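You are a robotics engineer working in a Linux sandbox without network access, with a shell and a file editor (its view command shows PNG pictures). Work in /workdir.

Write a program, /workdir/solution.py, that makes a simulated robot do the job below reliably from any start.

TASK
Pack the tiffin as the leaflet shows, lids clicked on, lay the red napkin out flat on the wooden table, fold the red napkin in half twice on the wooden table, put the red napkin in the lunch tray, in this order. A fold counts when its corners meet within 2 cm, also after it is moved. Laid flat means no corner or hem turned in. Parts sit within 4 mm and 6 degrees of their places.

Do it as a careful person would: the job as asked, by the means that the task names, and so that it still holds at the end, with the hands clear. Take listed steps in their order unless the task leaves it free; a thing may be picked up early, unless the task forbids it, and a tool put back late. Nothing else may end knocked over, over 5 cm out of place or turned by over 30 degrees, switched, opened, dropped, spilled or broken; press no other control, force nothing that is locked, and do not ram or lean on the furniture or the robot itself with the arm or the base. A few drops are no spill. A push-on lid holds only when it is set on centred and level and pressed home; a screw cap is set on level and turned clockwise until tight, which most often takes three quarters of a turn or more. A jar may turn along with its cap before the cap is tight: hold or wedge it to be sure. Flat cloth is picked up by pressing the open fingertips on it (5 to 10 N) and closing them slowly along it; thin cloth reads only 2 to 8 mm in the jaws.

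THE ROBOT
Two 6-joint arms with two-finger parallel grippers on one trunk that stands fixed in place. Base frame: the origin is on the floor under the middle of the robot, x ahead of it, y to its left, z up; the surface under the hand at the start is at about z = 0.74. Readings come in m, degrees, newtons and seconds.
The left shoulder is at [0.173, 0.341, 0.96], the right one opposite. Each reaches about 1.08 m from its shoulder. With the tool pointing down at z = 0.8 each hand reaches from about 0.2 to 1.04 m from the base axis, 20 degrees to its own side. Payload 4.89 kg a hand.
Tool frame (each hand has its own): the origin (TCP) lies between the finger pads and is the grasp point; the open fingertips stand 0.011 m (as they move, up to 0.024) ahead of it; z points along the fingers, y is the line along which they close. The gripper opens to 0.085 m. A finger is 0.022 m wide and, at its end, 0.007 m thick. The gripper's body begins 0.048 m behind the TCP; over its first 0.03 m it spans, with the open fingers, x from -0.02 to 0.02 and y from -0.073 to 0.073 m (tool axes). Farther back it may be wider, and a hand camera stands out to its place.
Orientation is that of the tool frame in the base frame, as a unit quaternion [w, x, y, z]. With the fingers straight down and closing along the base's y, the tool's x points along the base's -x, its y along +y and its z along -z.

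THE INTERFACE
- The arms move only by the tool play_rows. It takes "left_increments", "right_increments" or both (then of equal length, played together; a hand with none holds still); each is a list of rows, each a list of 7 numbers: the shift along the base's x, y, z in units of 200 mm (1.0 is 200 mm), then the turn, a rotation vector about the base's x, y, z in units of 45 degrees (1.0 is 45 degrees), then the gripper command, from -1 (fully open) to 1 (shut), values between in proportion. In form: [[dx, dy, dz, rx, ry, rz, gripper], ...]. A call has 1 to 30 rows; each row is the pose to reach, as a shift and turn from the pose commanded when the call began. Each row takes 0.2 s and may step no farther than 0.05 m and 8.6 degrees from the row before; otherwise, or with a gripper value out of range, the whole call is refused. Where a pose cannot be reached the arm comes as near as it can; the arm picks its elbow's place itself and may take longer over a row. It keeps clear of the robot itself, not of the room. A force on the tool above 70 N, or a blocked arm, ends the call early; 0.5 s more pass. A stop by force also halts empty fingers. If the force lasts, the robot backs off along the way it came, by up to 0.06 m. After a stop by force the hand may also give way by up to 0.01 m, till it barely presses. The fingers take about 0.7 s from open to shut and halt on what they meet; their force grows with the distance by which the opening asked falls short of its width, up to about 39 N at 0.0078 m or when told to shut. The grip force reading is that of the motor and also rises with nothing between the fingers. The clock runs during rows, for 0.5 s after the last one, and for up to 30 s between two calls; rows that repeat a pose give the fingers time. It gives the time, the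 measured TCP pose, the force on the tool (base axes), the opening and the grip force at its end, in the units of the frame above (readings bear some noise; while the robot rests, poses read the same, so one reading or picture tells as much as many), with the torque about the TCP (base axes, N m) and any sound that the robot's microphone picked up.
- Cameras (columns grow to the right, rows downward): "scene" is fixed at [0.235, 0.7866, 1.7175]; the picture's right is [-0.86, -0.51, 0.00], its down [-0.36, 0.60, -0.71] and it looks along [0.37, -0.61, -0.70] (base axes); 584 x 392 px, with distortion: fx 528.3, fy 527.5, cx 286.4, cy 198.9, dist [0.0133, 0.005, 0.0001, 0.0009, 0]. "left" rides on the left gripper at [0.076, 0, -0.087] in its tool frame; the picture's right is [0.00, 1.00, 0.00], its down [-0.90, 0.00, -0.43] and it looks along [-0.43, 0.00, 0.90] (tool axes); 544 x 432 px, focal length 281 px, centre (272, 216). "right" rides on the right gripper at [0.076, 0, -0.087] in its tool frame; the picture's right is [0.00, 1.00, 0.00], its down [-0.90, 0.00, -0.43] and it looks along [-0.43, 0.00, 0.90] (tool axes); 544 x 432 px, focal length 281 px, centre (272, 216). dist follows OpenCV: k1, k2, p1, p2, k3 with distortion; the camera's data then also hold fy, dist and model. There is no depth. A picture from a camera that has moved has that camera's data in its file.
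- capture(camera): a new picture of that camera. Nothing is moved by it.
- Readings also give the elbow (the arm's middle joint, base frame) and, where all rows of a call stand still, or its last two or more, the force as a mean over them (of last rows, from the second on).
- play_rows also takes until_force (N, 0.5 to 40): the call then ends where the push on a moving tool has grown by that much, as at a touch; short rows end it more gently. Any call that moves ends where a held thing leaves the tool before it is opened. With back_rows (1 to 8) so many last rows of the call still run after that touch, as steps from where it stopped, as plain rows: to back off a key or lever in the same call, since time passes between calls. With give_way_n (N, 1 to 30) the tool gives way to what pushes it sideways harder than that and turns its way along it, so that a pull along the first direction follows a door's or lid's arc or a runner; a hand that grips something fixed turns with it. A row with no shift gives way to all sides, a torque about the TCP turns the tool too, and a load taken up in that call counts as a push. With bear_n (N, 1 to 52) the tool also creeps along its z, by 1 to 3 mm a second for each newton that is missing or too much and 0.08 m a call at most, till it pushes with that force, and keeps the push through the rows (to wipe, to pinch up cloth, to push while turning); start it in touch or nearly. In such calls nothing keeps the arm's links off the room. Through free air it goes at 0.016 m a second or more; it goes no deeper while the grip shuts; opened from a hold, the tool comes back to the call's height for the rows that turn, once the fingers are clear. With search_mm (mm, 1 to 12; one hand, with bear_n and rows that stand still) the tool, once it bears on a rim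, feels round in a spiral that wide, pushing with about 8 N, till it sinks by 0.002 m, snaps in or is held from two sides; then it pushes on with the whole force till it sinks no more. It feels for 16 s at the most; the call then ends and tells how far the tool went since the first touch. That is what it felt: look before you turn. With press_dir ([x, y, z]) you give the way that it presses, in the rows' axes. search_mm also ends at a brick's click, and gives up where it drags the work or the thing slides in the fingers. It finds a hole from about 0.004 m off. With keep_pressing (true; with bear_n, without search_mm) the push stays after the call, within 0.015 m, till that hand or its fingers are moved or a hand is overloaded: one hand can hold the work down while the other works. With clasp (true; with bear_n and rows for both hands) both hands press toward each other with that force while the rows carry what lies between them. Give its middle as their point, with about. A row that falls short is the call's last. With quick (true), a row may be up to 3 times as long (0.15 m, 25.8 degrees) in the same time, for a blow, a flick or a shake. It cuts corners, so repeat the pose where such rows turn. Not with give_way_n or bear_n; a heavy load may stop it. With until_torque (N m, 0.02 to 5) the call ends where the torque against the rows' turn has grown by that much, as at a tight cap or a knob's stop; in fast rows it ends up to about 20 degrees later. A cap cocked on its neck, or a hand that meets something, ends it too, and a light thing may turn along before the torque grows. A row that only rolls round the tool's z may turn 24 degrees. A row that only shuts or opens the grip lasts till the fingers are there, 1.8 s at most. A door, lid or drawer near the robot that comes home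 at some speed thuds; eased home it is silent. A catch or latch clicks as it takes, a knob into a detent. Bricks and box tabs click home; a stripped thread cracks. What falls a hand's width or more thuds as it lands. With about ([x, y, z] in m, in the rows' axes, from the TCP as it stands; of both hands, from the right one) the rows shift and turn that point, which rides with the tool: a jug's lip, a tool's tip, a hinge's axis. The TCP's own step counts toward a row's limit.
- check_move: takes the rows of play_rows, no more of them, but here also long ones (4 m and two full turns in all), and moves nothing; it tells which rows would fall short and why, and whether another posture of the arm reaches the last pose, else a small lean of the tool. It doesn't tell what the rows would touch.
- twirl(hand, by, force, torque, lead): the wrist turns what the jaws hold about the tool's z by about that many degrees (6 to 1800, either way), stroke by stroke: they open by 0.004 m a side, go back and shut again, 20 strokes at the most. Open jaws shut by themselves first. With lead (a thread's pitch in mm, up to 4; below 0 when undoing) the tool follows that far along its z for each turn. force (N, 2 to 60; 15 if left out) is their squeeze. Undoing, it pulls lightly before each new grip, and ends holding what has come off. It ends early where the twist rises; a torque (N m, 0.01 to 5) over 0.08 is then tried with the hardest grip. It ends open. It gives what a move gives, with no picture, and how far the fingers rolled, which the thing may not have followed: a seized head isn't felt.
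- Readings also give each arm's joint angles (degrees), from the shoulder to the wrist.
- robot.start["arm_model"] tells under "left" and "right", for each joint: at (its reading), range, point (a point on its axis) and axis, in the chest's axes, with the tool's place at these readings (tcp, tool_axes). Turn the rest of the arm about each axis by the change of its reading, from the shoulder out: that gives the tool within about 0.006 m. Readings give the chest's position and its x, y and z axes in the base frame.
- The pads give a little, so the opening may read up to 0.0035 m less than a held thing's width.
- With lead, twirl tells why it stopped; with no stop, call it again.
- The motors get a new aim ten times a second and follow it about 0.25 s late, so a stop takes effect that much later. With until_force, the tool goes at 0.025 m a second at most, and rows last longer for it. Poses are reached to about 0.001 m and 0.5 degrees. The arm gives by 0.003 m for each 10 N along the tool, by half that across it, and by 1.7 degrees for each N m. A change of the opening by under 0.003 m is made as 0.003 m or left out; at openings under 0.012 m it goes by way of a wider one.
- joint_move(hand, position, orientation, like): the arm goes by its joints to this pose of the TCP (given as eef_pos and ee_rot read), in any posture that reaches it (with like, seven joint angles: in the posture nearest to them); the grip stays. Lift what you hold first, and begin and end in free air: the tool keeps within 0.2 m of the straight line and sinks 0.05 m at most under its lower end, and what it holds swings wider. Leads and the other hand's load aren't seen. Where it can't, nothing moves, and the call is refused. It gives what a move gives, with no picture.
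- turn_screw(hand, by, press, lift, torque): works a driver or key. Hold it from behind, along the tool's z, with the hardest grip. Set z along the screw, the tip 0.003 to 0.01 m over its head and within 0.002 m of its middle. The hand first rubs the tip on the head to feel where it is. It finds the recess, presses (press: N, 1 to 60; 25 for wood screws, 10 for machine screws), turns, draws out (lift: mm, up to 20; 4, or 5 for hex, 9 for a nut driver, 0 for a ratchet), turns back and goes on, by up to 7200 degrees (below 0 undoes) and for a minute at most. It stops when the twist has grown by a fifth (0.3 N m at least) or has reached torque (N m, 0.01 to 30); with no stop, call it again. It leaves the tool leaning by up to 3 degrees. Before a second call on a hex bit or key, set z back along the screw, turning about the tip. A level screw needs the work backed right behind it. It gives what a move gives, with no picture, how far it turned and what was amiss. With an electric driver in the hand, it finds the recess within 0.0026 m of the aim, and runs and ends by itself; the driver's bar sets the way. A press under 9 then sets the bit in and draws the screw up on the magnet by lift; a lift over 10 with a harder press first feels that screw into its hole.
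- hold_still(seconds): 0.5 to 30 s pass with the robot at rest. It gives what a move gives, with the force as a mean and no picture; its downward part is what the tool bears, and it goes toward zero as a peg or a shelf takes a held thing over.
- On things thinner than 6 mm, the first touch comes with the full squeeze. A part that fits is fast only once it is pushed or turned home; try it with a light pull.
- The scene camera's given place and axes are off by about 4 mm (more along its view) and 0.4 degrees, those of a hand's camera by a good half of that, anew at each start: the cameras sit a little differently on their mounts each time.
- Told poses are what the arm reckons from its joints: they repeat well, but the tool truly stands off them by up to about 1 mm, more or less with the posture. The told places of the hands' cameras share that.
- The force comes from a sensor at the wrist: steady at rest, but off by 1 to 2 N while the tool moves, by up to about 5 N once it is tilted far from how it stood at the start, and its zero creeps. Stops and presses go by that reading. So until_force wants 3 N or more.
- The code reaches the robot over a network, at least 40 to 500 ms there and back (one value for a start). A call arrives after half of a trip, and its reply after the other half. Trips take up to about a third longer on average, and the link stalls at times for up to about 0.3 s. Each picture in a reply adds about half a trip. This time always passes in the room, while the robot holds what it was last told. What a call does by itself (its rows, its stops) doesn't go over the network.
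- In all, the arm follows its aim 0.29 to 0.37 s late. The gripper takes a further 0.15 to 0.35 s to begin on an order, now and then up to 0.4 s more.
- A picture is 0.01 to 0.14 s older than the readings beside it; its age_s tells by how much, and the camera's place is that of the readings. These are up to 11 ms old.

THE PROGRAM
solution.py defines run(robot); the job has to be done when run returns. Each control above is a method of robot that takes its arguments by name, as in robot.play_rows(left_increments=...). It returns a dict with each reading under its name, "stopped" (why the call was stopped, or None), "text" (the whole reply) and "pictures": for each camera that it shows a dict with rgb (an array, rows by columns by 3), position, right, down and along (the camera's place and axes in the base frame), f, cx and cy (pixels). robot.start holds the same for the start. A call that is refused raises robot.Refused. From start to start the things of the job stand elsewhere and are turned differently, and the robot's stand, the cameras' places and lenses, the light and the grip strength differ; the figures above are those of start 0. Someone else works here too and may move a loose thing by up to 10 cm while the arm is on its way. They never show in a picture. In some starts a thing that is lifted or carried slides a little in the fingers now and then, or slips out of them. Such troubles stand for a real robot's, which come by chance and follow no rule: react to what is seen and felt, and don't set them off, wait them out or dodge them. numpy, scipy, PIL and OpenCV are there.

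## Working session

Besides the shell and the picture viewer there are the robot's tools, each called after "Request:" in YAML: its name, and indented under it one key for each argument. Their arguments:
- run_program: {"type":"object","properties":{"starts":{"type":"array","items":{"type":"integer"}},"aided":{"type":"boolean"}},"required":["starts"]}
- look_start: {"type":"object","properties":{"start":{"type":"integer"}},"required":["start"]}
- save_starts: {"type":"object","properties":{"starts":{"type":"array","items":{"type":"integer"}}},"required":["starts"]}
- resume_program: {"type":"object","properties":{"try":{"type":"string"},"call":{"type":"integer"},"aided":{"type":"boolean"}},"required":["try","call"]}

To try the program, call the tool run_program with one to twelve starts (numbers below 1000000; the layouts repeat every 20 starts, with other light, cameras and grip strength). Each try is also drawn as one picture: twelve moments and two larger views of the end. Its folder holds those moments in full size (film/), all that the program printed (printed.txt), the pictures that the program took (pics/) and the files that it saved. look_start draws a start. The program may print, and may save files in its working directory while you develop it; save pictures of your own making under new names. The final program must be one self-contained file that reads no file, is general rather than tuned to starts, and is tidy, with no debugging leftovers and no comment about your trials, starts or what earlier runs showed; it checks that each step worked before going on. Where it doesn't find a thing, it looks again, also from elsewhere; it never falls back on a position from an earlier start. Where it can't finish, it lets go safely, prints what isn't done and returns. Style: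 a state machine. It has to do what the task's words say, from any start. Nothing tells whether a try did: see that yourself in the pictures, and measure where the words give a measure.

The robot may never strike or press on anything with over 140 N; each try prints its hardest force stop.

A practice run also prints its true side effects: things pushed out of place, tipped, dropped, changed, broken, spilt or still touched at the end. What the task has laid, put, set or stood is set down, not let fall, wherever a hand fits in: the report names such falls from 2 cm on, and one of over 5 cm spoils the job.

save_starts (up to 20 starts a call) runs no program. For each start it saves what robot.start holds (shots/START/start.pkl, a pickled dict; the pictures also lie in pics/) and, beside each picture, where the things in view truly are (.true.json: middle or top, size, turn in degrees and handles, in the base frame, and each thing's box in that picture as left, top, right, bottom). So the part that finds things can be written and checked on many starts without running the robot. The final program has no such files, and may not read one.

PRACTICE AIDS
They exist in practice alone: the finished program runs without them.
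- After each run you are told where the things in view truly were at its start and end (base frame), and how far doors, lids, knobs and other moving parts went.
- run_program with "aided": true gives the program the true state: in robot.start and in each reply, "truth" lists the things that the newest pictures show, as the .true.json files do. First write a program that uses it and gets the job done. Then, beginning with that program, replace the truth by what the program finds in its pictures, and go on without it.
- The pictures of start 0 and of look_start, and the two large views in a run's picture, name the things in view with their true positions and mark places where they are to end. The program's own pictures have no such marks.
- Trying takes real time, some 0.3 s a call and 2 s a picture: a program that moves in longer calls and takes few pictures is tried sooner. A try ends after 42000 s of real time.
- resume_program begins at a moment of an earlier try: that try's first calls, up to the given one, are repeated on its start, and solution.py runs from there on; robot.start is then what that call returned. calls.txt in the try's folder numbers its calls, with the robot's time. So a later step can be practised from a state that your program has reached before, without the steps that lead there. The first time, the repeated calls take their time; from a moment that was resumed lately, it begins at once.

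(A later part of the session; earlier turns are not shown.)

```bash
cd /workdir && ls && ls src dev && wc -l src/* && cat dev/build.sh && cat src/a_head* src/z_run*
```

```text
__pycache__
dev
pics
runs
shots
solution.py
src
start0
v
dev:
_r.py
base.py
build.sh
caps.py
crop.py
crops.py
data.py
drop.py
e1.py
e2.py
e3.py
e4.py
e5.py
ed.py
f.sh
fo.py
h_carryover.py
hook.py
keys.txt
kin.py
lab.py
last.sh
mont.py
mounts.pkl
off.py
pics.py
pics.sh
pk.py
probe.py
res.py
s.sh
sol.py
solution_073.py
src_059
src_063
src_072
src_073
sum.py
t.py
t1.py
t2.py
t3.py
t4.py
t5.py
t6.py
t7.py
t8.py
t9.py
x.py
x_lab.py
y.py

src:
a_head.py
b_view.py
c_rims.py
d_rig.py
e_tiffin.py
f_sheet.py
g_cloth.py
h_napkin.py
z_run.py
   75 src/a_head.py
  120 src/b_view.py
  244 src/c_rims.py
  116 src/d_rig.py
  388 src/e_tiffin.py
  171 src/f_sheet.py
  123 src/g_cloth.py
  306 src/h_napkin.py
  175 src/z_run.py
 1718 total
#!/bin/bash
# build.sh [run file]: development build;  build.sh final: clean build
cd /workdir
if [ "$1" = final ]; then cat src/*.py | grep -v '#DBG' > solution.py; else cat src/*.py dev/hook.py $1 > solution.py; fi
python3 -m py_compile solution.py && wc -l solution.py; date
"""Packs the tiffin, lays the napkin out flat, folds it twice and puts it in the tray.

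Lengths are in metres and in the base frame, angles in degrees, forces in newtons.
"""
import collections
import contextlib
import enum
import itertools
from dataclasses import dataclass
from typing import Callable

import cv2
import numpy as np
from scipy import ndimage
from scipy.optimize import least_squares
from scipy.spatial.transform import Rotation

LEFT, RIGHT = 'left', 'right'
TABLE = 0.740
BOARD = TABLE + 0.008
OPEN = 0.085
UP = np.array([0.0, 0.0, 1.0])
ARM_BASES = {LEFT: np.array([0.06, 0.42]), RIGHT: np.array([0.06, -0.42])}


class Trouble(Exception):
    """A step did not work out."""


# ---------------------------------------------------------------- geometry

def at(point, z):
    return np.array([point[0], point[1], z], float)


def length(vector):
    return float(np.linalg.norm(vector))


def unit(vector):
    return np.asarray(vector, float) / max(length(vector), 1e-9)


def heading(vector):
    return float(np.degrees(np.arctan2(vector[1], vector[0])))


def toward(angle):
    return np.array([np.cos(np.radians(angle)), np.sin(np.radians(angle)), 0.0])


def turn(axis, angle):
    return Rotation.from_rotvec(unit(axis) * angle, degrees=True)


def swing(start, end):
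    """The shortest turn that takes one unit vector to another."""
    return turn(np.cross(start, end), np.degrees(np.arccos(np.clip(start @ end, -1, 1))))


def down(yaw=0.0):
    """Fingers straight down; at yaw 0 they close along y and the camera is on the robot's side."""
    return turn(UP, yaw) * turn([0, 1, 0], 180)


def tip_length(gap):
    """How far the fingertips stand ahead of the TCP at this opening."""
    return float(np.interp(gap, [0, 0.02, 0.04, 0.06, 0.073, OPEN], [0.024, 0.024, 0.0228, 0.0193, 0.0158, 0.011]))


def stretch(hand, point):
    """How far a point lies beyond the easy reach of a hand that points straight down."""
    return max(0.0, length(point[:2] - ARM_BASES[hand]) - 0.84)


# ---------------------------------------------------------------- the state machine

class State(enum.Enum):
    SURVEY = 'finding the parts'
    CALIBRATE = 'checking the camera'
    STAND_TIN = 'standing the bottom tin level'
    PUT_PART = 'putting a part in the tiffin'
    CLICK_LID = 'clicking a lid on'
    FIND_TRAY = 'finding the tray'
    INSPECT = 'looking at the napkin'
    SPREAD = 'spreading the napkin'
    SHAKE_OUT = 'laying the napkin out'
    SQUARE_UP = 'smoothing the napkin'
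    DRAW_TO_EDGE = 'drawing the napkin to the edge'
    FOLD = 'folding the napkin'
    TURN_HALF = 'turning the halved napkin'
    TURN_QUARTER = 'turning the quartered napkin'
    PUT_IN_TRAY = 'putting the napkin in the tray'
    CHECK_TRAY = 'looking into the tray'
    DONE = 'done'


class Job:
    """One method for each state: it does that step and names the next state.

    The tiffin's states check their own work; those of the napkin leave that to INSPECT and CHECK_TRAY.
    """
    PACKING_ORDER = (TUB, TUB_LID, RING, CUTLET_TIN, LID)
    GOALS = ('pack the tiffin', 'lay the napkin out flat', 'fold it once', 'fold it twice', 'put it in the tray')

    def __init__(self, robot):
        self.rig = Rig(robot)
        self.tiffin = Tiffin(self.rig)
        self.napkin = Napkin(self.rig, self.tiffin)
        self.failures = collections.Counter()
        self.laid_flat = False

    def packed(self):
        return LID in self.tiffin.packed

    def part(self):
        return self.PACKING_ORDER[len(self.tiffin.packed)]

    def part_done(self):
        self.tiffin.packed.append(self.part())
        return State.FIND_TRAY if self.packed() else State.PUT_PART

    def not_done(self):
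        return self.GOALS[self.packed() + self.laid_flat + self.napkin.folds:]

    # -- the tiffin's states

    def survey(self):
        self.rig.move({RIGHT: Pose(np.array([0.5, -0.35, 1.05]), down(), OPEN)})
        self.tiffin.survey()
        return State.CALIBRATE

    def calibrate(self):
        self.tiffin.calibrate()
        return State.STAND_TIN

    def stand_tin(self):
        return State.PUT_PART if self.tiffin.stand_tin() else State.STAND_TIN

    def put_part(self):
        if not self.tiffin.put(self.part(), self.failures[self.part()]):
            return State.PUT_PART
        return State.CLICK_LID if self.part() in (TUB_LID, LID) else self.part_done()

    def click_lid(self):
        if self.tiffin.click(self.part()):
            return self.part_done()
        self.tiffin.place(self.part(), self.failures[self.part()])
        return State.PUT_PART

    # -- the napkin's states

    def find_tray(self):
        self.napkin.survey()
        return State.INSPECT

    def inspect(self):
        napkin = self.napkin
        sheet = napkin.look()
        overhangs = napkin.overhangs()
        hidden = OVERHANGS[napkin.folds] * (sheet.tip(BACK)[0] < napkin.edge + 0.004)
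        while napkin.folds and not sheet.measures(SIZES[napkin.folds][0] - hidden, SIDE / 2, 0.03):
            napkin.folds -= 1
        if napkin.folds:
            if overhangs:
                return State.FOLD if napkin.folds == 1 else State.PUT_IN_TRAY
            if abs(napkin.turn_due()) > 15:
                return State.TURN_HALF if napkin.folds == 1 else State.TURN_QUARTER
            return State.DRAW_TO_EDGE
        smoothed = self.laid_flat
        self.laid_flat = bool(sheet.measures(SIDE - hidden, SIDE, 0.018) and sheet.dents.max() < 0.012)
        if self.laid_flat:
            if overhangs:
                return State.FOLD
            return State.SQUARE_UP if abs(sheet.skew) > (0.01 if smoothed else 0.004) and not hidden else State.DRAW_TO_EDGE
        far = napkin.far_corners()
        return State.SHAKE_OUT if length(far[LEFT] - far[RIGHT]) > 0.8 * SIDE else State.SPREAD

    def spread(self):
        self.napkin.spread()
        return State.INSPECT

    def shake_out(self):
        self.napkin.shake_out()
        return State.INSPECT

    def square_up(self):
        self.napkin.square_up()
        return State.INSPECT

    def draw_to_edge(self):
        self.napkin.draw_to_edge()
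        return State.INSPECT

    def fold(self):
        self.napkin.fold()
        return State.INSPECT

    def turn_half(self):
        self.napkin.turn_half()
        return State.INSPECT

    def turn_quarter(self):
        self.napkin.turn_quarter()
        return State.INSPECT

    def put_in_tray(self):
        self.napkin.put_in_tray()
        return State.CHECK_TRAY

    def check_tray(self):
        return State.DONE if self.napkin.lies_in_tray() else State.INSPECT

    # -- after trouble

    def let_go(self):
        if self.packed():
            return self.napkin.let_go()
        if self.tiffin.held:
            self.tiffin.set_down()
        self.rig.play({LEFT: self.rig.here(LEFT).shifted(0.05 * UP)}, step=0.01)

    def after_trouble(self, state):
        """The state to go on from."""
        if state in (State.SURVEY, State.CALIBRATE, State.FIND_TRAY, State.CHECK_TRAY):
            return state
        if self.packed():
            return State.INSPECT
        self.failures[self.part()] += 1
        self.tiffin.sides.rotate(-1)
        return State.STAND_TIN


def run(robot):
    job, state, visits = Job(robot), State.SURVEY, collections.Counter()
    state = begin(job, robot)  #DBG
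    while state is not State.DONE:
        step = state, len(job.tiffin.packed)
        visits[step] += 1
        if visits[step] > (60 if state is State.INSPECT else 12):
            print('Not done:', ', '.join(job.not_done()))
            return
        if stop_here(job, state, visits[step]): return  #DBG
        try:
            state = getattr(job, state.name.lower())()
        except (Trouble, robot.Refused) as trouble:
            print(f'While {state.value}: {trouble}')
            with contextlib.suppress(Trouble, robot.Refused):
                job.let_go()
            state = job.after_trouble(state)
```

```bash
cd /workdir && cat src/e_tiffin*
```

```text
# ---------------------------------------------------------------- packing the tiffin

@dataclass(frozen=True)
class Grasp:
    entry: float        # opening on the way down
    squeeze: float      # opening asked for to hold the part
    width: float        # what the jaws then read
    leeway: float       # by how much that reading may differ
    release: float      # opening that lets it go
    depth: float        # of the fingertips under the traced rim
    seat: float         # height of that rim over the bottom tin's rim, once the part is in its place
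    top: float = 0.0    # of the part's highest point over the traced rim
    side: float = 0.0   # of the jaws from the part's axis
    slack: float = 0.0  # by how much the jaws may miss that axis where room is short


GRASPS = {
    TIN: Grasp(0.024, 0.0, 0.0042, 0.0027, 0.018, 0.018, 0.0, side=0.0505),
    TUB: Grasp(0.060, 0.039, 0.0437, 0.0027, 0.052, 0.015, -0.015, slack=0.006),
    TUB_LID: Grasp(0.066, 0.047, 0.0517, 0.0027, 0.059, 0.0085, -0.0095, top=0.0015, slack=0.006),
    RING: Grasp(0.016, 0.048, 0.047, 0.005, 0.028, 0.0045, -0.023, top=0.002),
    CUTLET_TIN: Grasp(0.022, 0.0, 0.0042, 0.0027, 0.018, 0.018, 0.043, side=0.0505),
    LID: Grasp(0.050, 0.0, 0.026, 0.003, 0.045, -0.011, 0.0455, top=0.026),
}
FINGER = [(0.008, 0.0), (0.012, 0.015), (0.015, 0.03), (0.032, 0.05)]  # its thickness, so far back from its tip
COVERS = (CUTLET_TIN, LID)
LOOKOUTS = [(0.52, 0.27, 1.10), (0.55, 0.40, 1.05), (0.55, 0.14, 1.05), (0.72, 0.36, 1.02), (0.72, 0.18, 1.02),
            (0.42, 0.30, 1.02), (0.60, -0.02, 1.08), (0.60, 0.55, 1.08)]
CLICKS = ('snap', 'click')


class Tiffin:
    """Packs the tiffin with the left hand."""

    def __init__(self, rig):
        self.rig = rig
        self.places = {}    # part: where it was last seen
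        self.packed = []
        self.board = None   # its corners
        self.held = None    # the part in the jaws
        self.offset = None  # of the middle of its rim, in the tool's axes
        self.sides = collections.deque([(-70, 20), (-20, 70), (-45, 45)])   # yaws to look from; trouble brings on the next pair

    # -- looking

    def top(self):
        """Height of the highest part that is not in the hand."""
        tops = [disc.centre[2] + GRASPS[part].top for part, disc in self.places.items() if part is not self.held]
        return max(tops + [BOARD + CUTLET_TIN.height])

    def seat(self, part):
        """Where the middle of the part's rim belongs."""
        return self.places[TIN].centre + GRASPS[part].seat * UP

    def look_from(self, pos, yaw=0.0):
        self.rig.travel({LEFT: Pose(np.array(pos), down(yaw), OPEN)}, self.top() + 0.045, within=0.15)
        return self.rig.look(LEFT)

    def looks(self, part, point):
        """How a part looks at a point: down in the tin the ring shows only its top face."""
        return SUNK_RING if part is RING and TIN in self.places and length(point - self.seat(RING)) < 0.01 else part

    def spot(self, view, part, around, reach):
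        """Seeks the part at the height of a point first, then at the other heights where it could lie."""
        loose = BOARD + part.height
        highest = loose if part is TIN else max(BOARD + TIN.height + GRASPS[part].seat, loose + TIN.height)
        fits = []
        for z in [around[2], *np.arange(loose, highest + 0.01, 0.014)]:
            fits.append(spot(view, self.looks(part, at(around, z)), at(around, z), reach))
            if fits[-1][1] > 0.7 or part not in self.places:
                break
        return max(fits, key=lambda fit: fit[1])[0]

    def spot_anywhere(self, view, part):
        return self.spot(view, part, at(view.tcp + [0.08, 0, 0], BOARD + part.height), view.tcp[2] - BOARD)

    def survey(self):
        """Looks over the table until every part has been seen."""
        for lookout in LOOKOUTS:
            view = self.look_from(lookout)
            for part in GRASPS:
                disc = part not in self.places and self.spot_anywhere(view, part)
                if disc:
                    self.places[part] = disc
            if len(self.places) == len(GRASPS):
                return self.find_board()
        raise Trouble('not found: ' + ', '.join(part.name for part in GRASPS if part not in self.places))

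    def find_board(self):
        middle = np.mean([disc.centre for disc in self.places.values()], 0)
        grid = plan_grid(at(middle, BOARD), 0.3, 0.004)
        for shift in (0.0, -0.08, 0.08):
            r, g, b = np.moveaxis(self.look_from(at(middle + [shift, 0, 0], 1.08)).colours(grid), -1, 0)
            self.board = patch_corners(grid, (b > 1.04 * r) & (b < 1.35 * r) & (g > r) & (r > 60))
            if self.board is not None and depth_inside(self.board, self.board.mean(0)) > TIN.radius:
                return
        raise Trouble('the board under the parts is not to be seen')

    def close_views(self, part, guess, yaws):
        """Pictures of the part from close by and from several sides, with its pose in each; None if it is not there."""
        views, discs = [], []
        # With the hand a little past the part, the camera looks down into the tin.
        past = 0.03 if part is CUTLET_TIN or length((guess - self.seat(TIN))[:2]) < 0.1 else 0.0
        for yaw in yaws:
            view = self.look_from(at(guess + past * toward(yaw), max(guess[2] + 0.08, self.top() + 0.045)), yaw)
            disc = self.spot(view, part, guess, 0.03)
            if not disc:
                return None
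            views.append(view)
            discs.append(disc)
        return views, discs

    def guesses(self, part):
        """Places to seek a part: where it was, where a wider look shows it, in the stack, all over the table."""
        last = self.places[part].centre
        yield last
        for count, lookout in enumerate([at(last - [0.04, 0, 0], 1.02)] + LOOKOUTS):
            disc = self.spot_anywhere(self.look_from(lookout), part)
            if disc:
                yield disc.centre
            if count == 0 and part is not TIN:
                yield self.seat(part)

    def find(self, part, yaws):
        for guess in self.guesses(part):
            found = self.close_views(part, guess, yaws)
            if found:
                return found
        raise Trouble(f'the {part.name} is not to be seen')

    def measure(self, part):
        """The part's pose from two sides."""
        views, discs = self.find(part, self.sides[0])
        guess = Disc.of(np.mean([disc.numbers() for disc in discs], 0))
        disc, share = close_fit(views, self.looks(part, guess.centre), guess)
        report(self.rig, 'measure', part, disc, share)  #DBG
        if share < 0.45:
            self.places[part] = discs[-1]
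            raise Trouble(f'the pictures of the {part.name} do not agree')
        if depth_inside(self.board, disc.centre) > 0.008 and abs(disc.centre[2] - part.height - BOARD) < 0.002:
            disc = Disc(at(disc.centre, BOARD + part.height), UP)
        elif np.radians(disc.tilt) * 2 * part.radius < 0.6 * (BOARD - TABLE):
            disc.axis = UP
        self.places[part] = disc
        return disc

    def calibrate(self):
        """Finds out how the camera sits on the hand."""
        views, discs = self.find(CUTLET_TIN, (70, -10, -90))
        fits = [fit_pose([view], CUTLET_TIN, disc)[0] for view, disc in zip(views, discs)]
        mount, disc = fit_mount(views, CUTLET_TIN, fits)
        report(self.rig, f'mount {mount * 1000}', CUTLET_TIN, disc, agreement(views, CUTLET_TIN, disc))  #DBG
        if length(mount[:3]) > 0.015 or agreement(views, CUTLET_TIN, disc) < 0.45:
            raise Trouble('the pictures for the camera check do not agree')
        self.rig.cameras[LEFT].mount = mount
        self.places[CUTLET_TIN] = disc

    def follow(self, view, part, disc):
        """How far the part is from where it is expected, if a picture shows it about there and so tilted; else None."""
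        found, share = best_fit([view], part, around_pose(disc, 0.004, 0.0007, 0), (1, 1, 0.0005, 0.005, 0.005), disc)
        report(self.rig, f'follow {(found.centre - disc.centre) * 1000}', part, found, share)  #DBG
        return at(found.centre - disc.centre, 0) if share > 0.4 else None

    def shift_stack(self, shift):
        for part in [TIN] + self.packed:
            self.places[part] = Disc(self.places[part].centre + at(shift, 0), UP)

    def follow_stack(self, view):
        """Notes where the stack stands, by its uppermost tin. Gives how far it has moved."""
        part = CUTLET_TIN if CUTLET_TIN in self.packed else TIN
        shift = self.follow(view, part, Disc(self.seat(part), UP))
        if shift is None:
            now = spot(view, part, self.seat(part), 0.12)[0]
            if not now or now.tilt > 4:
                raise Trouble(f'the {part.name} no longer stands where it did')
            shift = at(now.centre - self.seat(part), 0)
        if length(shift) > 0.0015:
            self.shift_stack(shift)
        return length(shift)

    def room(self, part, point):
        """How much room a part would have all round, standing on the board at a point."""
        gaps = [length((point - place.centre)[:2]) - other.radius - part.radius
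                for other, place in self.places.items() if other is not part and other not in self.packed]
        return min(gaps + [depth_inside(self.board, point) - 0.7 * part.radius])

    def free_spot(self, part):
        points = plan_grid(at(self.board.mean(0), BOARD), 0.15, 0.005).reshape(-1, 3)
        return max(points, key=lambda point: self.room(part, point) - 0.3 * stretch(LEFT, point))

    # -- picking up

    def grasp_pose(self, part, disc):
        """The way of holding the part that leaves the fingers most room and turns the wrist least."""
        grasp = GRASPS[part]
        tip = tip_length(grasp.width)

        def room(pose):
            half = max(pose.gap, grasp.squeeze) / 2
            points = pose.pos + pose.rot.apply([[0.1, 0, -0.065]] + [
                [x, side * (half + out), tip - back] for x in (-0.012, 0, 0.012) for side in (-1, 1)
                for thickness, back in FINGER for out in np.linspace(0, thickness, 6)])
            gaps = [0.012, 3 * (points[:, 2].min() - TABLE)]
            for other, place in self.places.items():
                if other is not part:
                    beside = np.linalg.norm((points - place.centre)[:, :2], axis=-1) - other.radius
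                    over = points[:, 2] - place.centre[2] - GRASPS[other].top
                    gaps.append(np.maximum(np.abs(beside) - 0.002 if GRASPS[other].side else beside, over).min())
            return min(gaps)

        choices = []
        for yaw, side, miss in itertools.product(range(-90, 91, 15), {-grasp.side, grasp.side}, {-grasp.slack, 0, grasp.slack}):
            rot = swing(UP, disc.axis) * down(yaw)
            pose = Pose(disc.centre + rot.apply([miss, side, grasp.depth - tip]), rot, grasp.release if miss else grasp.entry)
            choices.append((np.exp(-room(pose) / 0.004) + abs(yaw) / 1200 + 50 * abs(miss) + 6 * stretch(LEFT, pose.pos), pose))
        return min(choices, key=lambda choice: choice[0])[1]

    def jaws_hold(self, part):
        return abs(self.rig.gap(LEFT) - GRASPS[part].width) < GRASPS[part].leeway

    def pick(self, part, disc):
        rig, grasp = self.rig, GRASPS[part]
        pose = self.grasp_pose(part, disc)
        rig.travel({LEFT: pose.shifted(disc.axis * (grasp.depth + grasp.top + 0.035))}, self.top() + 0.04, step=0.03)
        touched = rig.feel({LEFT: pose}, step=0.005)
        shift = self.follow(rig.look(LEFT), part, disc)
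        if shift is None or length(shift) > 0.003 or (touched and length(rig.pos(LEFT) - pose.pos) > 0.004):
            raise Trouble(f'the {part.name} is not between the fingers')
        if touched:
            rig.play({LEFT: rig.here(LEFT).shifted(0.003 * disc.axis)})
        rig.grip([LEFT], grasp.squeeze, rows=3)
        if not self.jaws_hold(part):
            rig.grip([LEFT], grasp.squeeze)
        if not self.jaws_hold(part):
            rig.grip([LEFT], grasp.entry)
            raise Trouble(f'the jaws did not close on the {part.name}')
        self.held, self.offset = part, rig.rot(LEFT).inv().apply(disc.centre - rig.pos(LEFT))
        self.offset[1] = np.sign(self.offset[1]) * grasp.side

    def in_hand(self):
        """Where the held part should be, by the way it was gripped."""
        rot = self.rig.rot(LEFT)
        return Disc(self.rig.pos(LEFT) + rot.apply(self.offset), rot.apply(-UP))

    def check_hold(self, view):
        """Makes sure that the part still sits in the jaws as it was gripped, and notes how far it has sagged."""
        part, expected = self.held, self.in_hand()
        tries = around_pose(expected, 0.0028, 0.0007, 0, (0.0, -0.001, -0.002))
        found, share = best_fit([view], part, tries, (1, 1, 0.0015, 0.012, 0.012), expected)
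        slip = found.centre - expected.centre
        report(self.rig, f'hold {slip * 1000}', part, found, share)  #DBG
        if share < 0.4 and part is RING and not colours_suit(view, part, expected):
            self.held = None
        if share < 0.4 or length(slip[:2]) > 0.003 or found.tilt > 3:
            raise Trouble(f'the {part.name} has slipped')
        self.offset[2] += max(0.0, -slip[2])

    # -- setting down

    def carrying(self, centre):
        """The pose that holds the part level with the middle of its rim at a point."""
        aim = self.rig.aims[LEFT].upright()
        return Pose(centre - aim.rot.apply(self.offset), aim.rot, aim.gap)

    def carry(self, point):
        """Carries the part low over the others to above a point."""
        part = self.held
        pose = self.carrying(at(point, self.top() + part.height + 0.01))
        self.rig.travel({LEFT: pose}, pose.pos[2], step=0.02, within=0.0015)
        if not self.jaws_hold(part):
            self.held = None
            raise Trouble(f'the {part.name} slipped out of the fingers')

    def let_go(self):
        rig, grasp = self.rig, GRASPS[self.held]
        rig.grip([LEFT], grasp.release, rows=3)
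        self.held = None
        away = rig.rot(LEFT).apply([0, 0, -(grasp.depth + grasp.top + 0.025)])
        rig.play({LEFT: rig.here(LEFT).shifted(away)}, step=0.008)

    def set_down(self):
        """Stands the held part on a free spot of the board."""
        part = self.held
        point = self.free_spot(part)
        self.carry(point)
        self.rig.feel({LEFT: self.carrying(at(point, TABLE + part.height - 0.004))})
        self.places[part] = Disc(at(point, BOARD + part.height), UP)
        self.let_go()

    def waiting_place(self, part):
        """Where the held part leaves the stack in view: over it, or beside it if it would hide it."""
        if part not in COVERS:
            return self.seat(part)
        aside = self.rig.rot(LEFT).apply([0, 0.105, 0])
        side = self.offset[1] if GRASPS[part].side else aside @ (self.rig.pos(LEFT) - self.seat(part))
        return self.seat(part) + np.copysign(1, side) * aside

    def lower_into_place(self, part, nudge):
        """Lowers the held part until it rests. Says whether it went home."""
        rig = self.rig
        goal = at(self.places[TUB if part is TUB_LID else TIN].centre, self.seat(part)[2]) + nudge
        self.carry(goal)
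        pose = self.carrying(goal)
        if part is RING:
            # The fingers are inside the ring, so they can only go down as far as the tub's lid.
            pose = pose.at_height(self.seat(TUB_LID)[2] + GRASPS[TUB_LID].top + tip_length(GRASPS[RING].release))
            rig.feel({LEFT: pose}, step=0.003)
            home = rig.pos(LEFT)[2] < pose.pos[2] + 0.005
        else:
            rests = rig.feel({LEFT: pose.shifted(-0.008 * UP)}, step=0.003)
            print('   short', round((rig.pos(LEFT)[2] - pose.pos[2]) * 1000, 1), rests)  #DBG
            if 0.0025 < rig.pos(LEFT)[2] - pose.pos[2] < 0.007:
                rig.press([LEFT], 6, rows=2, search_mm=2)
                print('SEARCHED', part.name, (rig.pos(LEFT) - pose.pos) * 1000)  #DBG
            home = rests and rig.pos(LEFT)[2] < pose.pos[2] + 0.0025
        return home and (part in COVERS or self.follow_stack(rig.look(LEFT)) < 0.003)

    def insert(self, part, nudge):
        for _ in range(3):
            self.carry(self.waiting_place(part))
            view = self.rig.look(LEFT)
            self.check_hold(view)
            if self.follow_stack(view) < 0.004:
                break
        if not self.lower_into_place(part, nudge):
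            raise Trouble(f'the {part.name} does not go into its place')
        self.places[part] = Disc(self.seat(part), UP)
        self.let_go()

    # -- the steps

    def stand_tin(self):
        """Says whether the bottom tin stands level and well on the board; moves it to such a place if not."""
        if CUTLET_TIN in self.packed:
            self.shift_stack(self.measure(CUTLET_TIN).centre - self.seat(CUTLET_TIN))
            return True
        disc = self.measure(TIN)
        for part in self.packed:
            if length(self.places[part].centre - self.seat(part)) > 0.004:
                self.places[part] = Disc(self.seat(part), UP)
        no_better_place = self.room(TIN, self.free_spot(TIN)) < 0.012
        if disc.tilt < 2 and (depth_inside(self.board, disc.centre) > 0.7 * TIN.radius or no_better_place):
            return True
        self.pick(TIN, disc)
        self.set_down()
        return False

    def put(self, part, failures):
        """Says whether a part is seen to sit in its place; moves it there, or to a level spot first, if not."""
        disc = self.measure(part)
        miss = disc.centre - self.seat(part)
        if part in COVERS and abs(miss[2]) < 0.0025 and disc.tilt < 2:
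            # Only a cover that is nested in the stack lies this low and level.
            self.shift_stack(miss)
        elif part not in COVERS and length(miss[:2]) < 0.01:
            self.follow_stack(self.rig.look(LEFT))
        miss = disc.centre - self.seat(part)
        if length(miss[:2]) < 0.004 and abs(miss[2]) < 0.0035 and disc.tilt < 6:
            return True
        self.place(part, failures)
        return False

    def place(self, part, failures):
        """Moves a part to its seat, aiming a little to one side after repeated failures."""
        disc = self.places[part]
        self.pick(part, disc)
        self.rig.sounds = ''
        if disc.tilt > 2:
            self.set_down()
        else:
            self.insert(part, 0.0013 * toward(137 * failures) * (failures > 2))

    def click(self, part):
        """Presses on the middle of a lid, harder and harder, until it is heard to snap."""
        rig = self.rig
        pose = Pose(self.seat(part) + (GRASPS[part].top + tip_length(0)) * UP, down(), 0.0)
        rig.travel({LEFT: pose.shifted(0.03 * UP)}, self.top() + 0.04)
        rig.grip([LEFT], 0.0)
        if not rig.feel({LEFT: pose.shifted(-0.007 * UP)}) or rig.pos(LEFT)[2] > pose.pos[2] + 0.004:
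            raise Trouble(f'the {part.name} is not under the fingers')
        for force in (20, 30, 40, 52):
            rig.press([LEFT], force, rows=6)
            if any(sound in rig.sounds for sound in CLICKS):
                break
        rig.play({LEFT: pose.shifted(0.05 * UP)}, step=0.01)
        return any(sound in rig.sounds for sound in CLICKS)
```

```bash
cd /workdir && cat src/b_view* src/c_rims* src/d_rig*
```

```text
# ---------------------------------------------------------------- pictures

class View:
    """A hand camera's picture. What the fingers hide, or lies outside it, reads as NaN."""

    def __init__(self, picture, tcp, rot, gap, mount, gains):
        self.picture, self.tcp, self.rot = picture, tcp, rot
        self.remount(mount)
        self.raw = np.array(picture['rgb'], np.float32)
        self.balanced = cv2.GaussianBlur(np.float32(np.minimum(self.raw * gains, 255 * gains.min())), (0, 0), 0.7)
        hidden = self._fingers(gap)
        self.raw[hidden] = self.balanced[hidden] = np.nan

    def remount(self, mount):
        """Corrects the told camera pose by a shift and a turn in the camera's own axes."""
        axes = np.column_stack([self.picture[key] for key in ('right', 'down', 'along')])
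        self.origin = np.asarray(self.picture['position']) + axes @ mount[:3]
        self.axes = axes @ Rotation.from_rotvec(mount[3:]).as_matrix()

    def _fingers(self, gap):
        inner, tip = gap / 2 - 0.002, tip_length(gap) + 0.002
        sections = [(tip, 0.013, inner, inner + 0.011), (tip - 0.036, 0.013, inner, inner + 0.019),
                    (tip - 0.056, 0.020, inner * 0.7, inner + 0.032), (-0.07, 0.020, 0.0, 0.075)]
        mask = np.zeros(self.raw.shape[:2], np.uint8)
        for side in (-1, 1):
            for pair in zip(sections, sections[1:]):
                box = [[x, side * y, z] for z, half, *span in pair for x in (-half, half) for y in span]
                outline = self.pixels(self.tcp + self.rot.apply(box))
                cv2.fillConvexPoly(mask, cv2.convexHull(outline.astype(np.int32)), 1)
        return mask > 0

    def pixels(self, points):
        local = (points - self.origin) @ self.axes
        depth = np.maximum(local[..., 2:], 1e-3)
        return local[..., :2] / depth * self.picture['f'] + [self.picture['cx'], self.picture['cy']]

    def on_plane(self, pixels, point, normal):
        """Where the pixels' rays meet a plane."""
        flat = (pixels - [self.picture['cx'], self.picture['cy']]) / self.picture['f']
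        rays = np.column_stack([flat, np.ones(len(flat))]) @ self.axes.T
        return self.origin + rays * ((point - self.origin) @ normal / (rays @ normal))[:, None]

    def colours(self, points, raw=False):
        pixels = self.pixels(points).astype(np.float32).reshape(-1, points.shape[-2], 2)
        rgb = cv2.remap(self.raw if raw else self.balanced, pixels, None, cv2.INTER_LINEAR, borderValue=(np.nan,) * 3)
        return rgb.reshape(points.shape)


class Camera:
    """What is learnt about a hand camera: how it sits on its mount, and its colour cast."""
    WOOD = np.array([1.0, 0.82, 0.62])

    def __init__(self):
        self.mount = np.zeros(6)
        self.wood_sum = self.WOOD.copy()

    def view(self, picture, tcp, rot, gap):
        colours = np.asarray(picture['rgb'], float)[::3, ::3].reshape(-1, 3)
        r, g, b = colours.T
        wood = colours[(r > 120) & (r < 245) & (g > 0.68 * r) & (g < r) & (b > 0.35 * r) & (b < 0.85 * g)]
        if len(wood):
            self.wood_sum += len(wood) * np.median(wood / wood[:, :1], 0)
        gains = self.WOOD / self.wood_sum
        return View(picture, tcp, rot, gap, self.mount, gains / gains[1])


def plan_grid(centre, half, step):
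    """A level square of points; its rows run along x and its columns along y."""
    ticks = np.arange(-half, half + step / 2, step)
    return centre + np.stack(np.meshgrid(ticks, ticks, 0.0, indexing='ij'), -1)[:, :, 0]


def grey(rgb):
    return rgb.mean(-1)


def white(rgb):
    return rgb.min(-1)


def blue(rgb):
    return rgb[..., 2]


def yellow(rgb):
    return np.minimum(rgb[..., 0], rgb[..., 1]) - rgb[..., 2]


def lemon(rgb):
    """Above zero for yellows, below for wood and browns."""
    return 2.5 * rgb[..., 1] - 1.5 * rgb[..., 0] - rgb[..., 2]


def orange(rgb):
    return rgb[..., 0] - rgb[..., 1]


def cyan(rgb):
    return np.minimum(rgb[..., 1], rgb[..., 2]) - rgb[..., 0]


def navy(rgb):
    return rgb[..., 2] - np.maximum(rgb[..., 0], rgb[..., 1]) - np.abs(rgb[..., 0] - rgb[..., 1])


def patch_corners(grid, mask):
    """The corners of the rectangle round the largest patch of a plan mask; None if there is none."""
    mask = ndimage.binary_opening(mask, np.ones((2, 2)))
    labels, count = ndimage.label(ndimage.binary_dilation(mask))
    if not count:
        return None
    largest = mask & (labels == np.bincount(labels[mask]).argmax())
    return cv2.boxPoints(cv2.minAreaRect(grid[largest][:, :2].astype(np.float32))).astype(float)


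def depth_inside(corners, point):
    """How far a point lies inside an outline; below zero outside it."""
    return cv2.pointPolygonTest(np.float32(corners)[:, :2].copy(), (float(point[0]), float(point[1])), True)


# ---------------------------------------------------------------- finding the tiffin's parts

@dataclass
class Disc:
    """Where a round part is: the middle of its rim and the way its axis points."""
    centre: np.ndarray
    axis: np.ndarray

    @property
    def tilt(self):
        return float(np.degrees(np.arccos(min(self.axis[2], 1.0))))

    def spokes(self, count):
        angles = np.linspace(0, 2 * np.pi, count, endpoint=False)
        return swing(UP, self.axis).apply(np.column_stack([np.cos(angles), np.sin(angles), 0 * angles]))

    def numbers(self):
        return np.r_[self.centre, self.axis[:2] / self.axis[2]]

    @staticmethod
    def of(numbers):
        return Disc(np.array(numbers[:3]), unit([numbers[3], numbers[4], 1.0]))


def bright_line(channel):
    return lambda inside, on, outside: channel(on) - (channel(inside) + channel(outside)) / 2


def bright_face(channel):
    return lambda inside, on, outside: channel(inside) - channel(outside)


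def any_border(inside, on, outside):
    return np.abs(inside - outside).max(-1)


@dataclass(frozen=True)
class Circle:
    """A round edge of a part."""
    radius: float
    edge: Callable      # how much the colours inside, on and outside it look like this edge
    width: float = 0.0  # how far to each side those colours are taken, at the least


@dataclass(frozen=True)
class Part:
    name: str
    radius: float       # of its rim
    height: float       # of that rim over the part's foot
    circles: tuple      # the edges that are traced
    cue: Callable       # what the rim looks like from afar
    suits: Callable     # whether the colours at fractions of the radius are this part's
    lean: float         # the greatest tilt that is looked for


STEEL_RIM = (Circle(0.0518, any_border), Circle(0.0494, any_border))
TIN = Part('bottom tin', 0.0507, 0.046, STEEL_RIM, bright_line(white),
           lambda band: band(orange, 0, 0.8, 75) < 32 and band(navy, 0, 0.5, 95) < 30, 12)
TUB = Part('mayo tub', 0.0205, 0.028, (Circle(0.02045, bright_line(yellow), 0.0022),), bright_line(yellow),
           lambda band: band(lemon, 0.95, 1.05) > 15 and band(lemon, 0, 0.6) > -15, 30)
TUB_LID = Part('tub lid', 0.0255, 0.012, (Circle(0.0256, bright_face(white)),), bright_face(white),
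               lambda band: band(white, 0, 0.85, 5) > max(100, 0.6 * band(grey, 0, 0.85, 80))
               and band(lemon, 0, 0.9, 70) < 15, 30)
RING = Part('cooling ring', 0.047, 0.019, (Circle(0.0469, bright_face(cyan), 0.0015),), bright_face(cyan),
            lambda band: band(cyan, 0.7, 0.95, 75) > 40, 18)
SUNK_RING = Part('cooling ring', 0.046, 0.019, (Circle(0.0453, bright_face(blue)),), bright_face(blue),
                 lambda band: band(cyan, 0.7, 0.95, 75) > 20, 6)
CUTLET_TIN = Part('cutlet tin', 0.0507, 0.050, STEEL_RIM, bright_line(white),
                  lambda band: band(orange, 0, 0.8, 75) > 32, 12)
LID = Part('tiffin lid', 0.052, 0.0085, (Circle(0.052, any_border),), any_border,
           lambda band: band(navy, 0, 0.5, 90) > 30, 12)
EDGE_CONTRAST = 6.0


def pixel_size(view, point):
    return length(view.origin - point) / view.picture['f']


def colours_suit(view, part, disc):
    def band(channel, inner, outer, percentile=50):
        radii = part.radius * np.sqrt(np.linspace(inner ** 2, outer ** 2, 6))
        values = channel(view.colours(disc.centre + radii[:, None, None] * disc.spokes(24)))
        return np.nanpercentile(values, percentile) if np.isfinite(values).any() else np.nan
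    return bool(part.suits(band))


def likely_places(view, part, around, reach, most=4):
    """Spots within reach of a point that have rim-like edges all round them, the best first."""
    step = 0.002
    grid = plan_grid(around, reach + part.radius + 0.01, step)
    slack = cv2.getStructuringElement(cv2.MORPH_ELLIPSE, (3, 3))
    plan, width = view.colours(grid), max(0.0022, 1.8 * pixel_size(view, around))

    def shifted(image, offset):
        matrix = np.float32([[1, 0, -offset[1] / step], [0, 1, -offset[0] / step]])
        return cv2.warpAffine(image, matrix, grid.shape[:2], borderMode=cv2.BORDER_REPLICATE)

    votes = 0
    for spoke in Disc(around, UP).spokes(32):
        strength = part.cue(shifted(plan, -width * spoke), plan, shifted(plan, width * spoke))
        vote = np.nan_to_num(np.clip(strength / (3 * EDGE_CONTRAST), 0, 1), nan=0.25).astype(np.float32)
        votes = votes + shifted(cv2.dilate(vote, slack), part.radius * spoke) / 32
    votes = cv2.GaussianBlur(votes, (0, 0), 0.7) * (np.linalg.norm(grid - around, axis=-1) <= reach)
    peaks = (votes == ndimage.maximum_filter(votes, 11)) & (votes > 0.3)
    places = (Disc(place, UP) for place in grid[peaks][np.argsort(-votes[peaks])])
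    return [place for place in places if colours_suit(view, part, place)][:most]


def outline(view, circle, disc, count):
    """Points on an edge, and steps of one pixel across it."""
    spokes = disc.spokes(count)
    points = disc.centre + circle.radius * spokes
    pixels_per_mm = np.linalg.norm(view.pixels(points + 0.001 * spokes) - view.pixels(points), axis=-1)
    return points, 0.001 * spokes / pixels_per_mm[:, None]


def edge_strength(view, circle, points, across):
    across = across * np.maximum(1.3, circle.width / np.linalg.norm(across, axis=-1, keepdims=True))
    return circle.edge(view.colours(points - across), view.colours(points), view.colours(points + across))


def around_pose(guess, slack, step, lean, heights=(0.0,)):
    """Shifts and tilts of a guess."""
    centres = np.vstack([plan_grid(guess.centre + z * UP, slack, step).reshape(-1, 3) for z in heights])
    return centres, [guess.axis] + [turn(toward(way), tilt).apply(guess.axis) for tilt in np.arange(6, lean + 1, 6)
                                    for way in np.arange(0, 360, 60 if tilt < 10 else 30)]


def likely_poses(views, part, centres, axes):
    """For each axis the middle that puts the part's outline best on edges; the best of these first."""
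    scored, middle = [], centres.mean(0)
    for axis in axes:
        strengths = []
        for view, circle in itertools.product(views, part.circles):
            points, across = outline(view, circle, Disc(middle, axis), 32)
            strengths.append(edge_strength(view, circle, (centres - middle)[:, None] + points, across))
        votes = np.tanh(np.nan_to_num(np.hstack(strengths), nan=EDGE_CONTRAST) / (3 * EDGE_CONTRAST))
        scores = votes.mean(-1) - 0.05 * length(axis - axes[0])
        scored.append((scores.max(), Disc(centres[scores.argmax()], axis)))
    return [disc for _, disc in sorted(scored, key=lambda entry: -entry[0])]


def trace(view, part, disc):
    """The edges next to the part's outline: their pixels and radii, and at how many points they were sought."""
    offsets = np.linspace(-3, 3, 41)
    pixels, radii, sought = [], [], 0
    for circle in part.circles:
        points, across = outline(view, circle, disc, 60)
        probes = points[:, None] + offsets[:, None] * across[:, None]
        strength = edge_strength(view, circle, probes, across[:, None])
        seen = np.isfinite(strength).all(-1)
        strength = ndimage.gaussian_filter1d(np.nan_to_num(strength), 3, mode='nearest')
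        peaks = (strength == ndimage.maximum_filter1d(strength, 9)) & (strength > EDGE_CONTRAST) & (np.abs(offsets) < 2.6)
        good = seen & peaks.any(-1)
        pixels.append(view.pixels(probes[good, np.where(peaks, np.abs(offsets), np.inf)[good].argmin(-1)]))
        radii += [circle.radius] * good.sum()
        sought += max(seen.sum(), 0.55 * len(seen))
    return np.vstack(pixels), np.array(radii), sought


def misses(view, disc, traced):
    """By how many pixels the traced edges miss the outline of a part in this pose."""
    pixels, radii, _ = traced
    spokes = view.on_plane(pixels, disc.centre, disc.axis) - disc.centre
    lengths = np.linalg.norm(spokes, axis=-1)
    on_outline = view.pixels(disc.centre + spokes * (radii / lengths)[:, None])
    return np.sign(lengths - radii) * np.linalg.norm(pixels - on_outline, axis=-1)


def agreement(views, part, disc):
    """The share of the part's outline that lies on edges, in the view where that is least."""
    traces = [(view, trace(view, part, disc)) for view in views]
    return float(min(np.sum(np.abs(misses(view, disc, traced)) < 0.9) / traced[2] for view, traced in traces))


def softened(errors):
    """Errors in pixels, weighed so that stray edges count for little."""
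    return errors / np.sqrt(0.2 + 0.3 * errors ** 2)


def fit_pose(views, part, disc, prior=None, spread=(1, 1, 0.01, 1, 1)):
    """Fits the part's outline in all views. Gives its pose and how well the views agree with it."""
    expected = (prior or disc).numbers()
    for _ in range(3):
        traces = [(view, trace(view, part, disc)) for view in views]

        def errors(numbers):
            found = [softened(misses(view, Disc.of(numbers), traced)) for view, traced in traces]
            return np.concatenate(found + [(numbers - expected) / spread])

        disc = Disc.of(least_squares(errors, disc.numbers(), x_scale=[1, 1, 1, 30, 30], max_nfev=10).x)
    return disc, agreement(views, part, disc)


def best_fit(views, part, tries, spread, prior=None):
    """Fits from the likeliest of the middles and axes to try, and keeps the fit that agrees best."""
    fits = [fit_pose(views, part, disc, prior, spread) for disc in likely_poses(views, part, *tries)[:4]]
    return next(fit for fit in fits if fit[1] > max(share for _, share in fits) - 0.05)


def spot(view, part, around, reach):
    """The part's pose as one picture shows it within reach of a point, and how well it fits; or None and zero."""
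    best, best_share = None, 0.0
    for place in likely_places(view, part, around, reach):
        tries = around_pose(place, 0.005, max(0.001, pixel_size(view, around) * 0.8), part.lean)
        disc, share = best_fit([view], part, tries, (1, 1, 0.003, 0.1, 0.1))
        if share > max(best_share, 0.55) and disc.tilt < part.lean + 10 and colours_suit(view, part, disc):
            best, best_share = disc, share
    return best, best_share


def close_fit(views, part, guess):
    """The part's pose near a guess, and how well it fits. It is level unless a tilt fits the views clearly better."""
    centres, axes = around_pose(guess, 0.003, 0.001, 12, np.arange(-0.008, 0.009, 0.002))
    tilted = best_fit(views, part, (centres, axes), (1, 1, 0.01, 1, 1))
    level = best_fit(views, part, (centres, [UP]), (1, 1, 0.01, 0.005, 0.005))
    gain = np.mean([agreement([view], part, tilted[0]) - agreement([view], part, level[0]) for view in views])
    return tilted if gain > 0.09 else level


def fit_mount(views, part, discs):
    """How the camera sits on the hand, from pictures of one part on the board taken from several sides."""
    spread = np.array([0.003] * 3 + [0.003] * 3)
    numbers = np.r_[np.zeros(6), np.mean([disc.numbers() for disc in discs], 0)]
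    for _ in range(3):
        traces = [(view, trace(view, part, disc)) for view, disc in zip(views, discs)]

        def errors(trial):
            for view in views:
                view.remount(trial[:6])
            found = [softened(misses(view, Disc.of(trial[6:]), traced)) / 2 for view, traced in traces]
            return np.concatenate(found + [trial[:6] / spread, [(trial[8] - BOARD - part.height) / 0.0005]])

        if not numbers[:6].any():
            # Where the views disagree about the part's middle gives a first guess at the camera's shift.
            rows = np.vstack([np.hstack([-view.axes, np.eye(3)[:, :2]]) for view in views])
            seen = np.concatenate([disc.centre - (BOARD + part.height) * UP for disc in discs])
            numbers[[0, 1, 2, 6, 7]], numbers[8] = np.linalg.lstsq(rows, seen, rcond=None)[0], BOARD + part.height
        numbers = least_squares(errors, numbers, x_scale=[1] * 9 + [30, 30]).x
        errors(numbers)
        discs = [Disc.of(numbers[6:])] * len(views)
    return numbers[:6], discs[0]


# ---------------------------------------------------------------- moving the arms

@dataclass
class Pose:
    pos: np.ndarray
    rot: Rotation
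    gap: float

    def shifted(self, shift):
        return Pose(self.pos + shift, self.rot, self.gap)

    def at_height(self, z):
        return Pose(at(self.pos, z), self.rot, self.gap)

    def upright(self):
        return Pose(self.pos, swing(self.rot.apply(-UP), UP) * self.rot, self.gap)

    def opened(self, gap):
        return Pose(self.pos, self.rot, gap)


class Rig:
    """Moves the hands to absolute poses, and keeps the latest readings and sounds."""

    def __init__(self, robot):
        self.robot, self.readings = robot, robot.start
        self.cameras = {LEFT: Camera(), RIGHT: Camera()}
        self.aims = {hand: Pose(self.pos(hand), self.rot(hand), min(self.gap(hand), OPEN)) for hand in self.cameras}
        self.sounds = ''

    def pos(self, hand):
        return np.array(self.readings[hand + '_eef_pos'], float)

    def rot(self, hand):
        return Rotation.from_quat(np.roll(self.readings[hand + '_ee_rot'], -1))

    def gap(self, hand):
        return float(self.readings[hand + '_finger_gap'])

    def force(self, hand):
        return np.array(self.readings[hand + '_contact_force'], float)

    def here(self, hand):
        return Pose(self.pos(hand), self.rot(hand), self.aims[hand].gap)

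    def look(self, hand):
        reply = self.robot.capture(camera=hand)
        keep(self, hand, reply)  #DBG
        return self.cameras[hand].view(reply['pictures'][hand], self.pos(hand), self.rot(hand), self.gap(hand))

    def _row(self, hand, goal, share):
        aim = self.aims[hand]
        shift, twist = (goal.pos - aim.pos) / 0.2, (goal.rot * aim.rot.inv()).as_rotvec(degrees=True) / 45
        grip = 1 - 2 * (aim.gap + share * (goal.gap - aim.gap)) / OPEN
        return [float(value) for value in (*shift * share, *twist * share, np.clip(grip, -1, 1))]

    def first_in_reach(self, choices, goals_for):
        """The first choice whose goals the arms can reach from where they are."""
        for choice in choices:
            rows = {hand + '_increments': [self._row(hand, goal, share) for share in (0.5, 1)]
                    for hand, goal in goals_for(choice).items()}
            if 'fall short' not in self.robot.check_move(**rows)['text']:
                print(' PEEK choice', choice)  #DBG
                return choice
        raise Trouble('the place is out of reach')

    def play(self, goals, step=0.045, rows=1, hold=0, **options):
        """Moves the hands together on straight lines. Gives the reason if the robot stopped early."""
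        while True:
            count = rows
            for hand, goal in goals.items():
                angle = np.degrees((goal.rot * self.aims[hand].rot.inv()).magnitude())
                count = max(count, int(np.ceil(max(length(goal.pos - self.aims[hand].pos) / step, angle / 8.4))))
            now = min(count, 30 - hold)
            shares = [row / count for row in range(1, now + 1)] + [now / count] * hold
            self.readings = self.robot.play_rows(**options, **{
                hand + '_increments': [self._row(hand, goal, share) for share in shares] for hand, goal in goals.items()})
            self.sounds += str(self.readings.get('heard', ''))
            for hand, goal in goals.items():
                on_goal = length(self.pos(hand) - goal.pos) < 0.0015 and (self.rot(hand) * goal.rot.inv()).magnitude() < 0.015
                as_told = on_goal and not self.readings['stopped'] and 'bear_n' not in options
                self.aims[hand] = goal if as_told else self.here(hand).opened(goal.gap)
            played(self, goals, options)  #DBG
            if self.readings['stopped'] or now == count:
                return self.readings['stopped']

    def move(self, goals, step=0.045, within=0.004):
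        """Moves through free air and makes sure that the hands arrive."""
        for _ in range(3):
            stopped = self.play(goals, step)
            if stopped and 'left the tool' not in stopped:
                raise Trouble('a hand met something on its way')
            if not stopped and all(length(self.pos(hand) - goal.pos) < within for hand, goal in goals.items()):
                return
        raise Trouble('a hand cannot get to where it should')

    def travel(self, goals, clear, step=0.045, within=0.004):
        """Goes up to a clear height, across, and down again."""
        low = {hand: self.aims[hand].at_height(clear) for hand in goals if self.pos(hand)[2] < clear - 0.01}
        if low:
            self.move(low, min(step, 0.03), within=max(within, 0.03))
        if any(goal.pos[2] < clear - 0.01 for goal in goals.values()):
            self.move({hand: goal.at_height(max(goal.pos[2], clear)) for hand, goal in goals.items()}, step, 0.05)
        self.move(goals, step, within)

    def feel(self, goals, force=4.0, step=0.004):
        """Moves slowly until the goal or a touch. Says whether it touched."""
        return bool(self.play(goals, step, until_force=force))

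    def grip(self, hands, gap, rows=1, **options):
        self.play({hand: self.aims[hand].opened(gap) for hand in hands}, rows=rows, hold=1, **options)

    def press(self, hands, force, rows=5, **options):
        self.play({hand: self.aims[hand] for hand in hands}, rows=rows, bear_n=force, press_dir=[0, 0, -1], **options)
```

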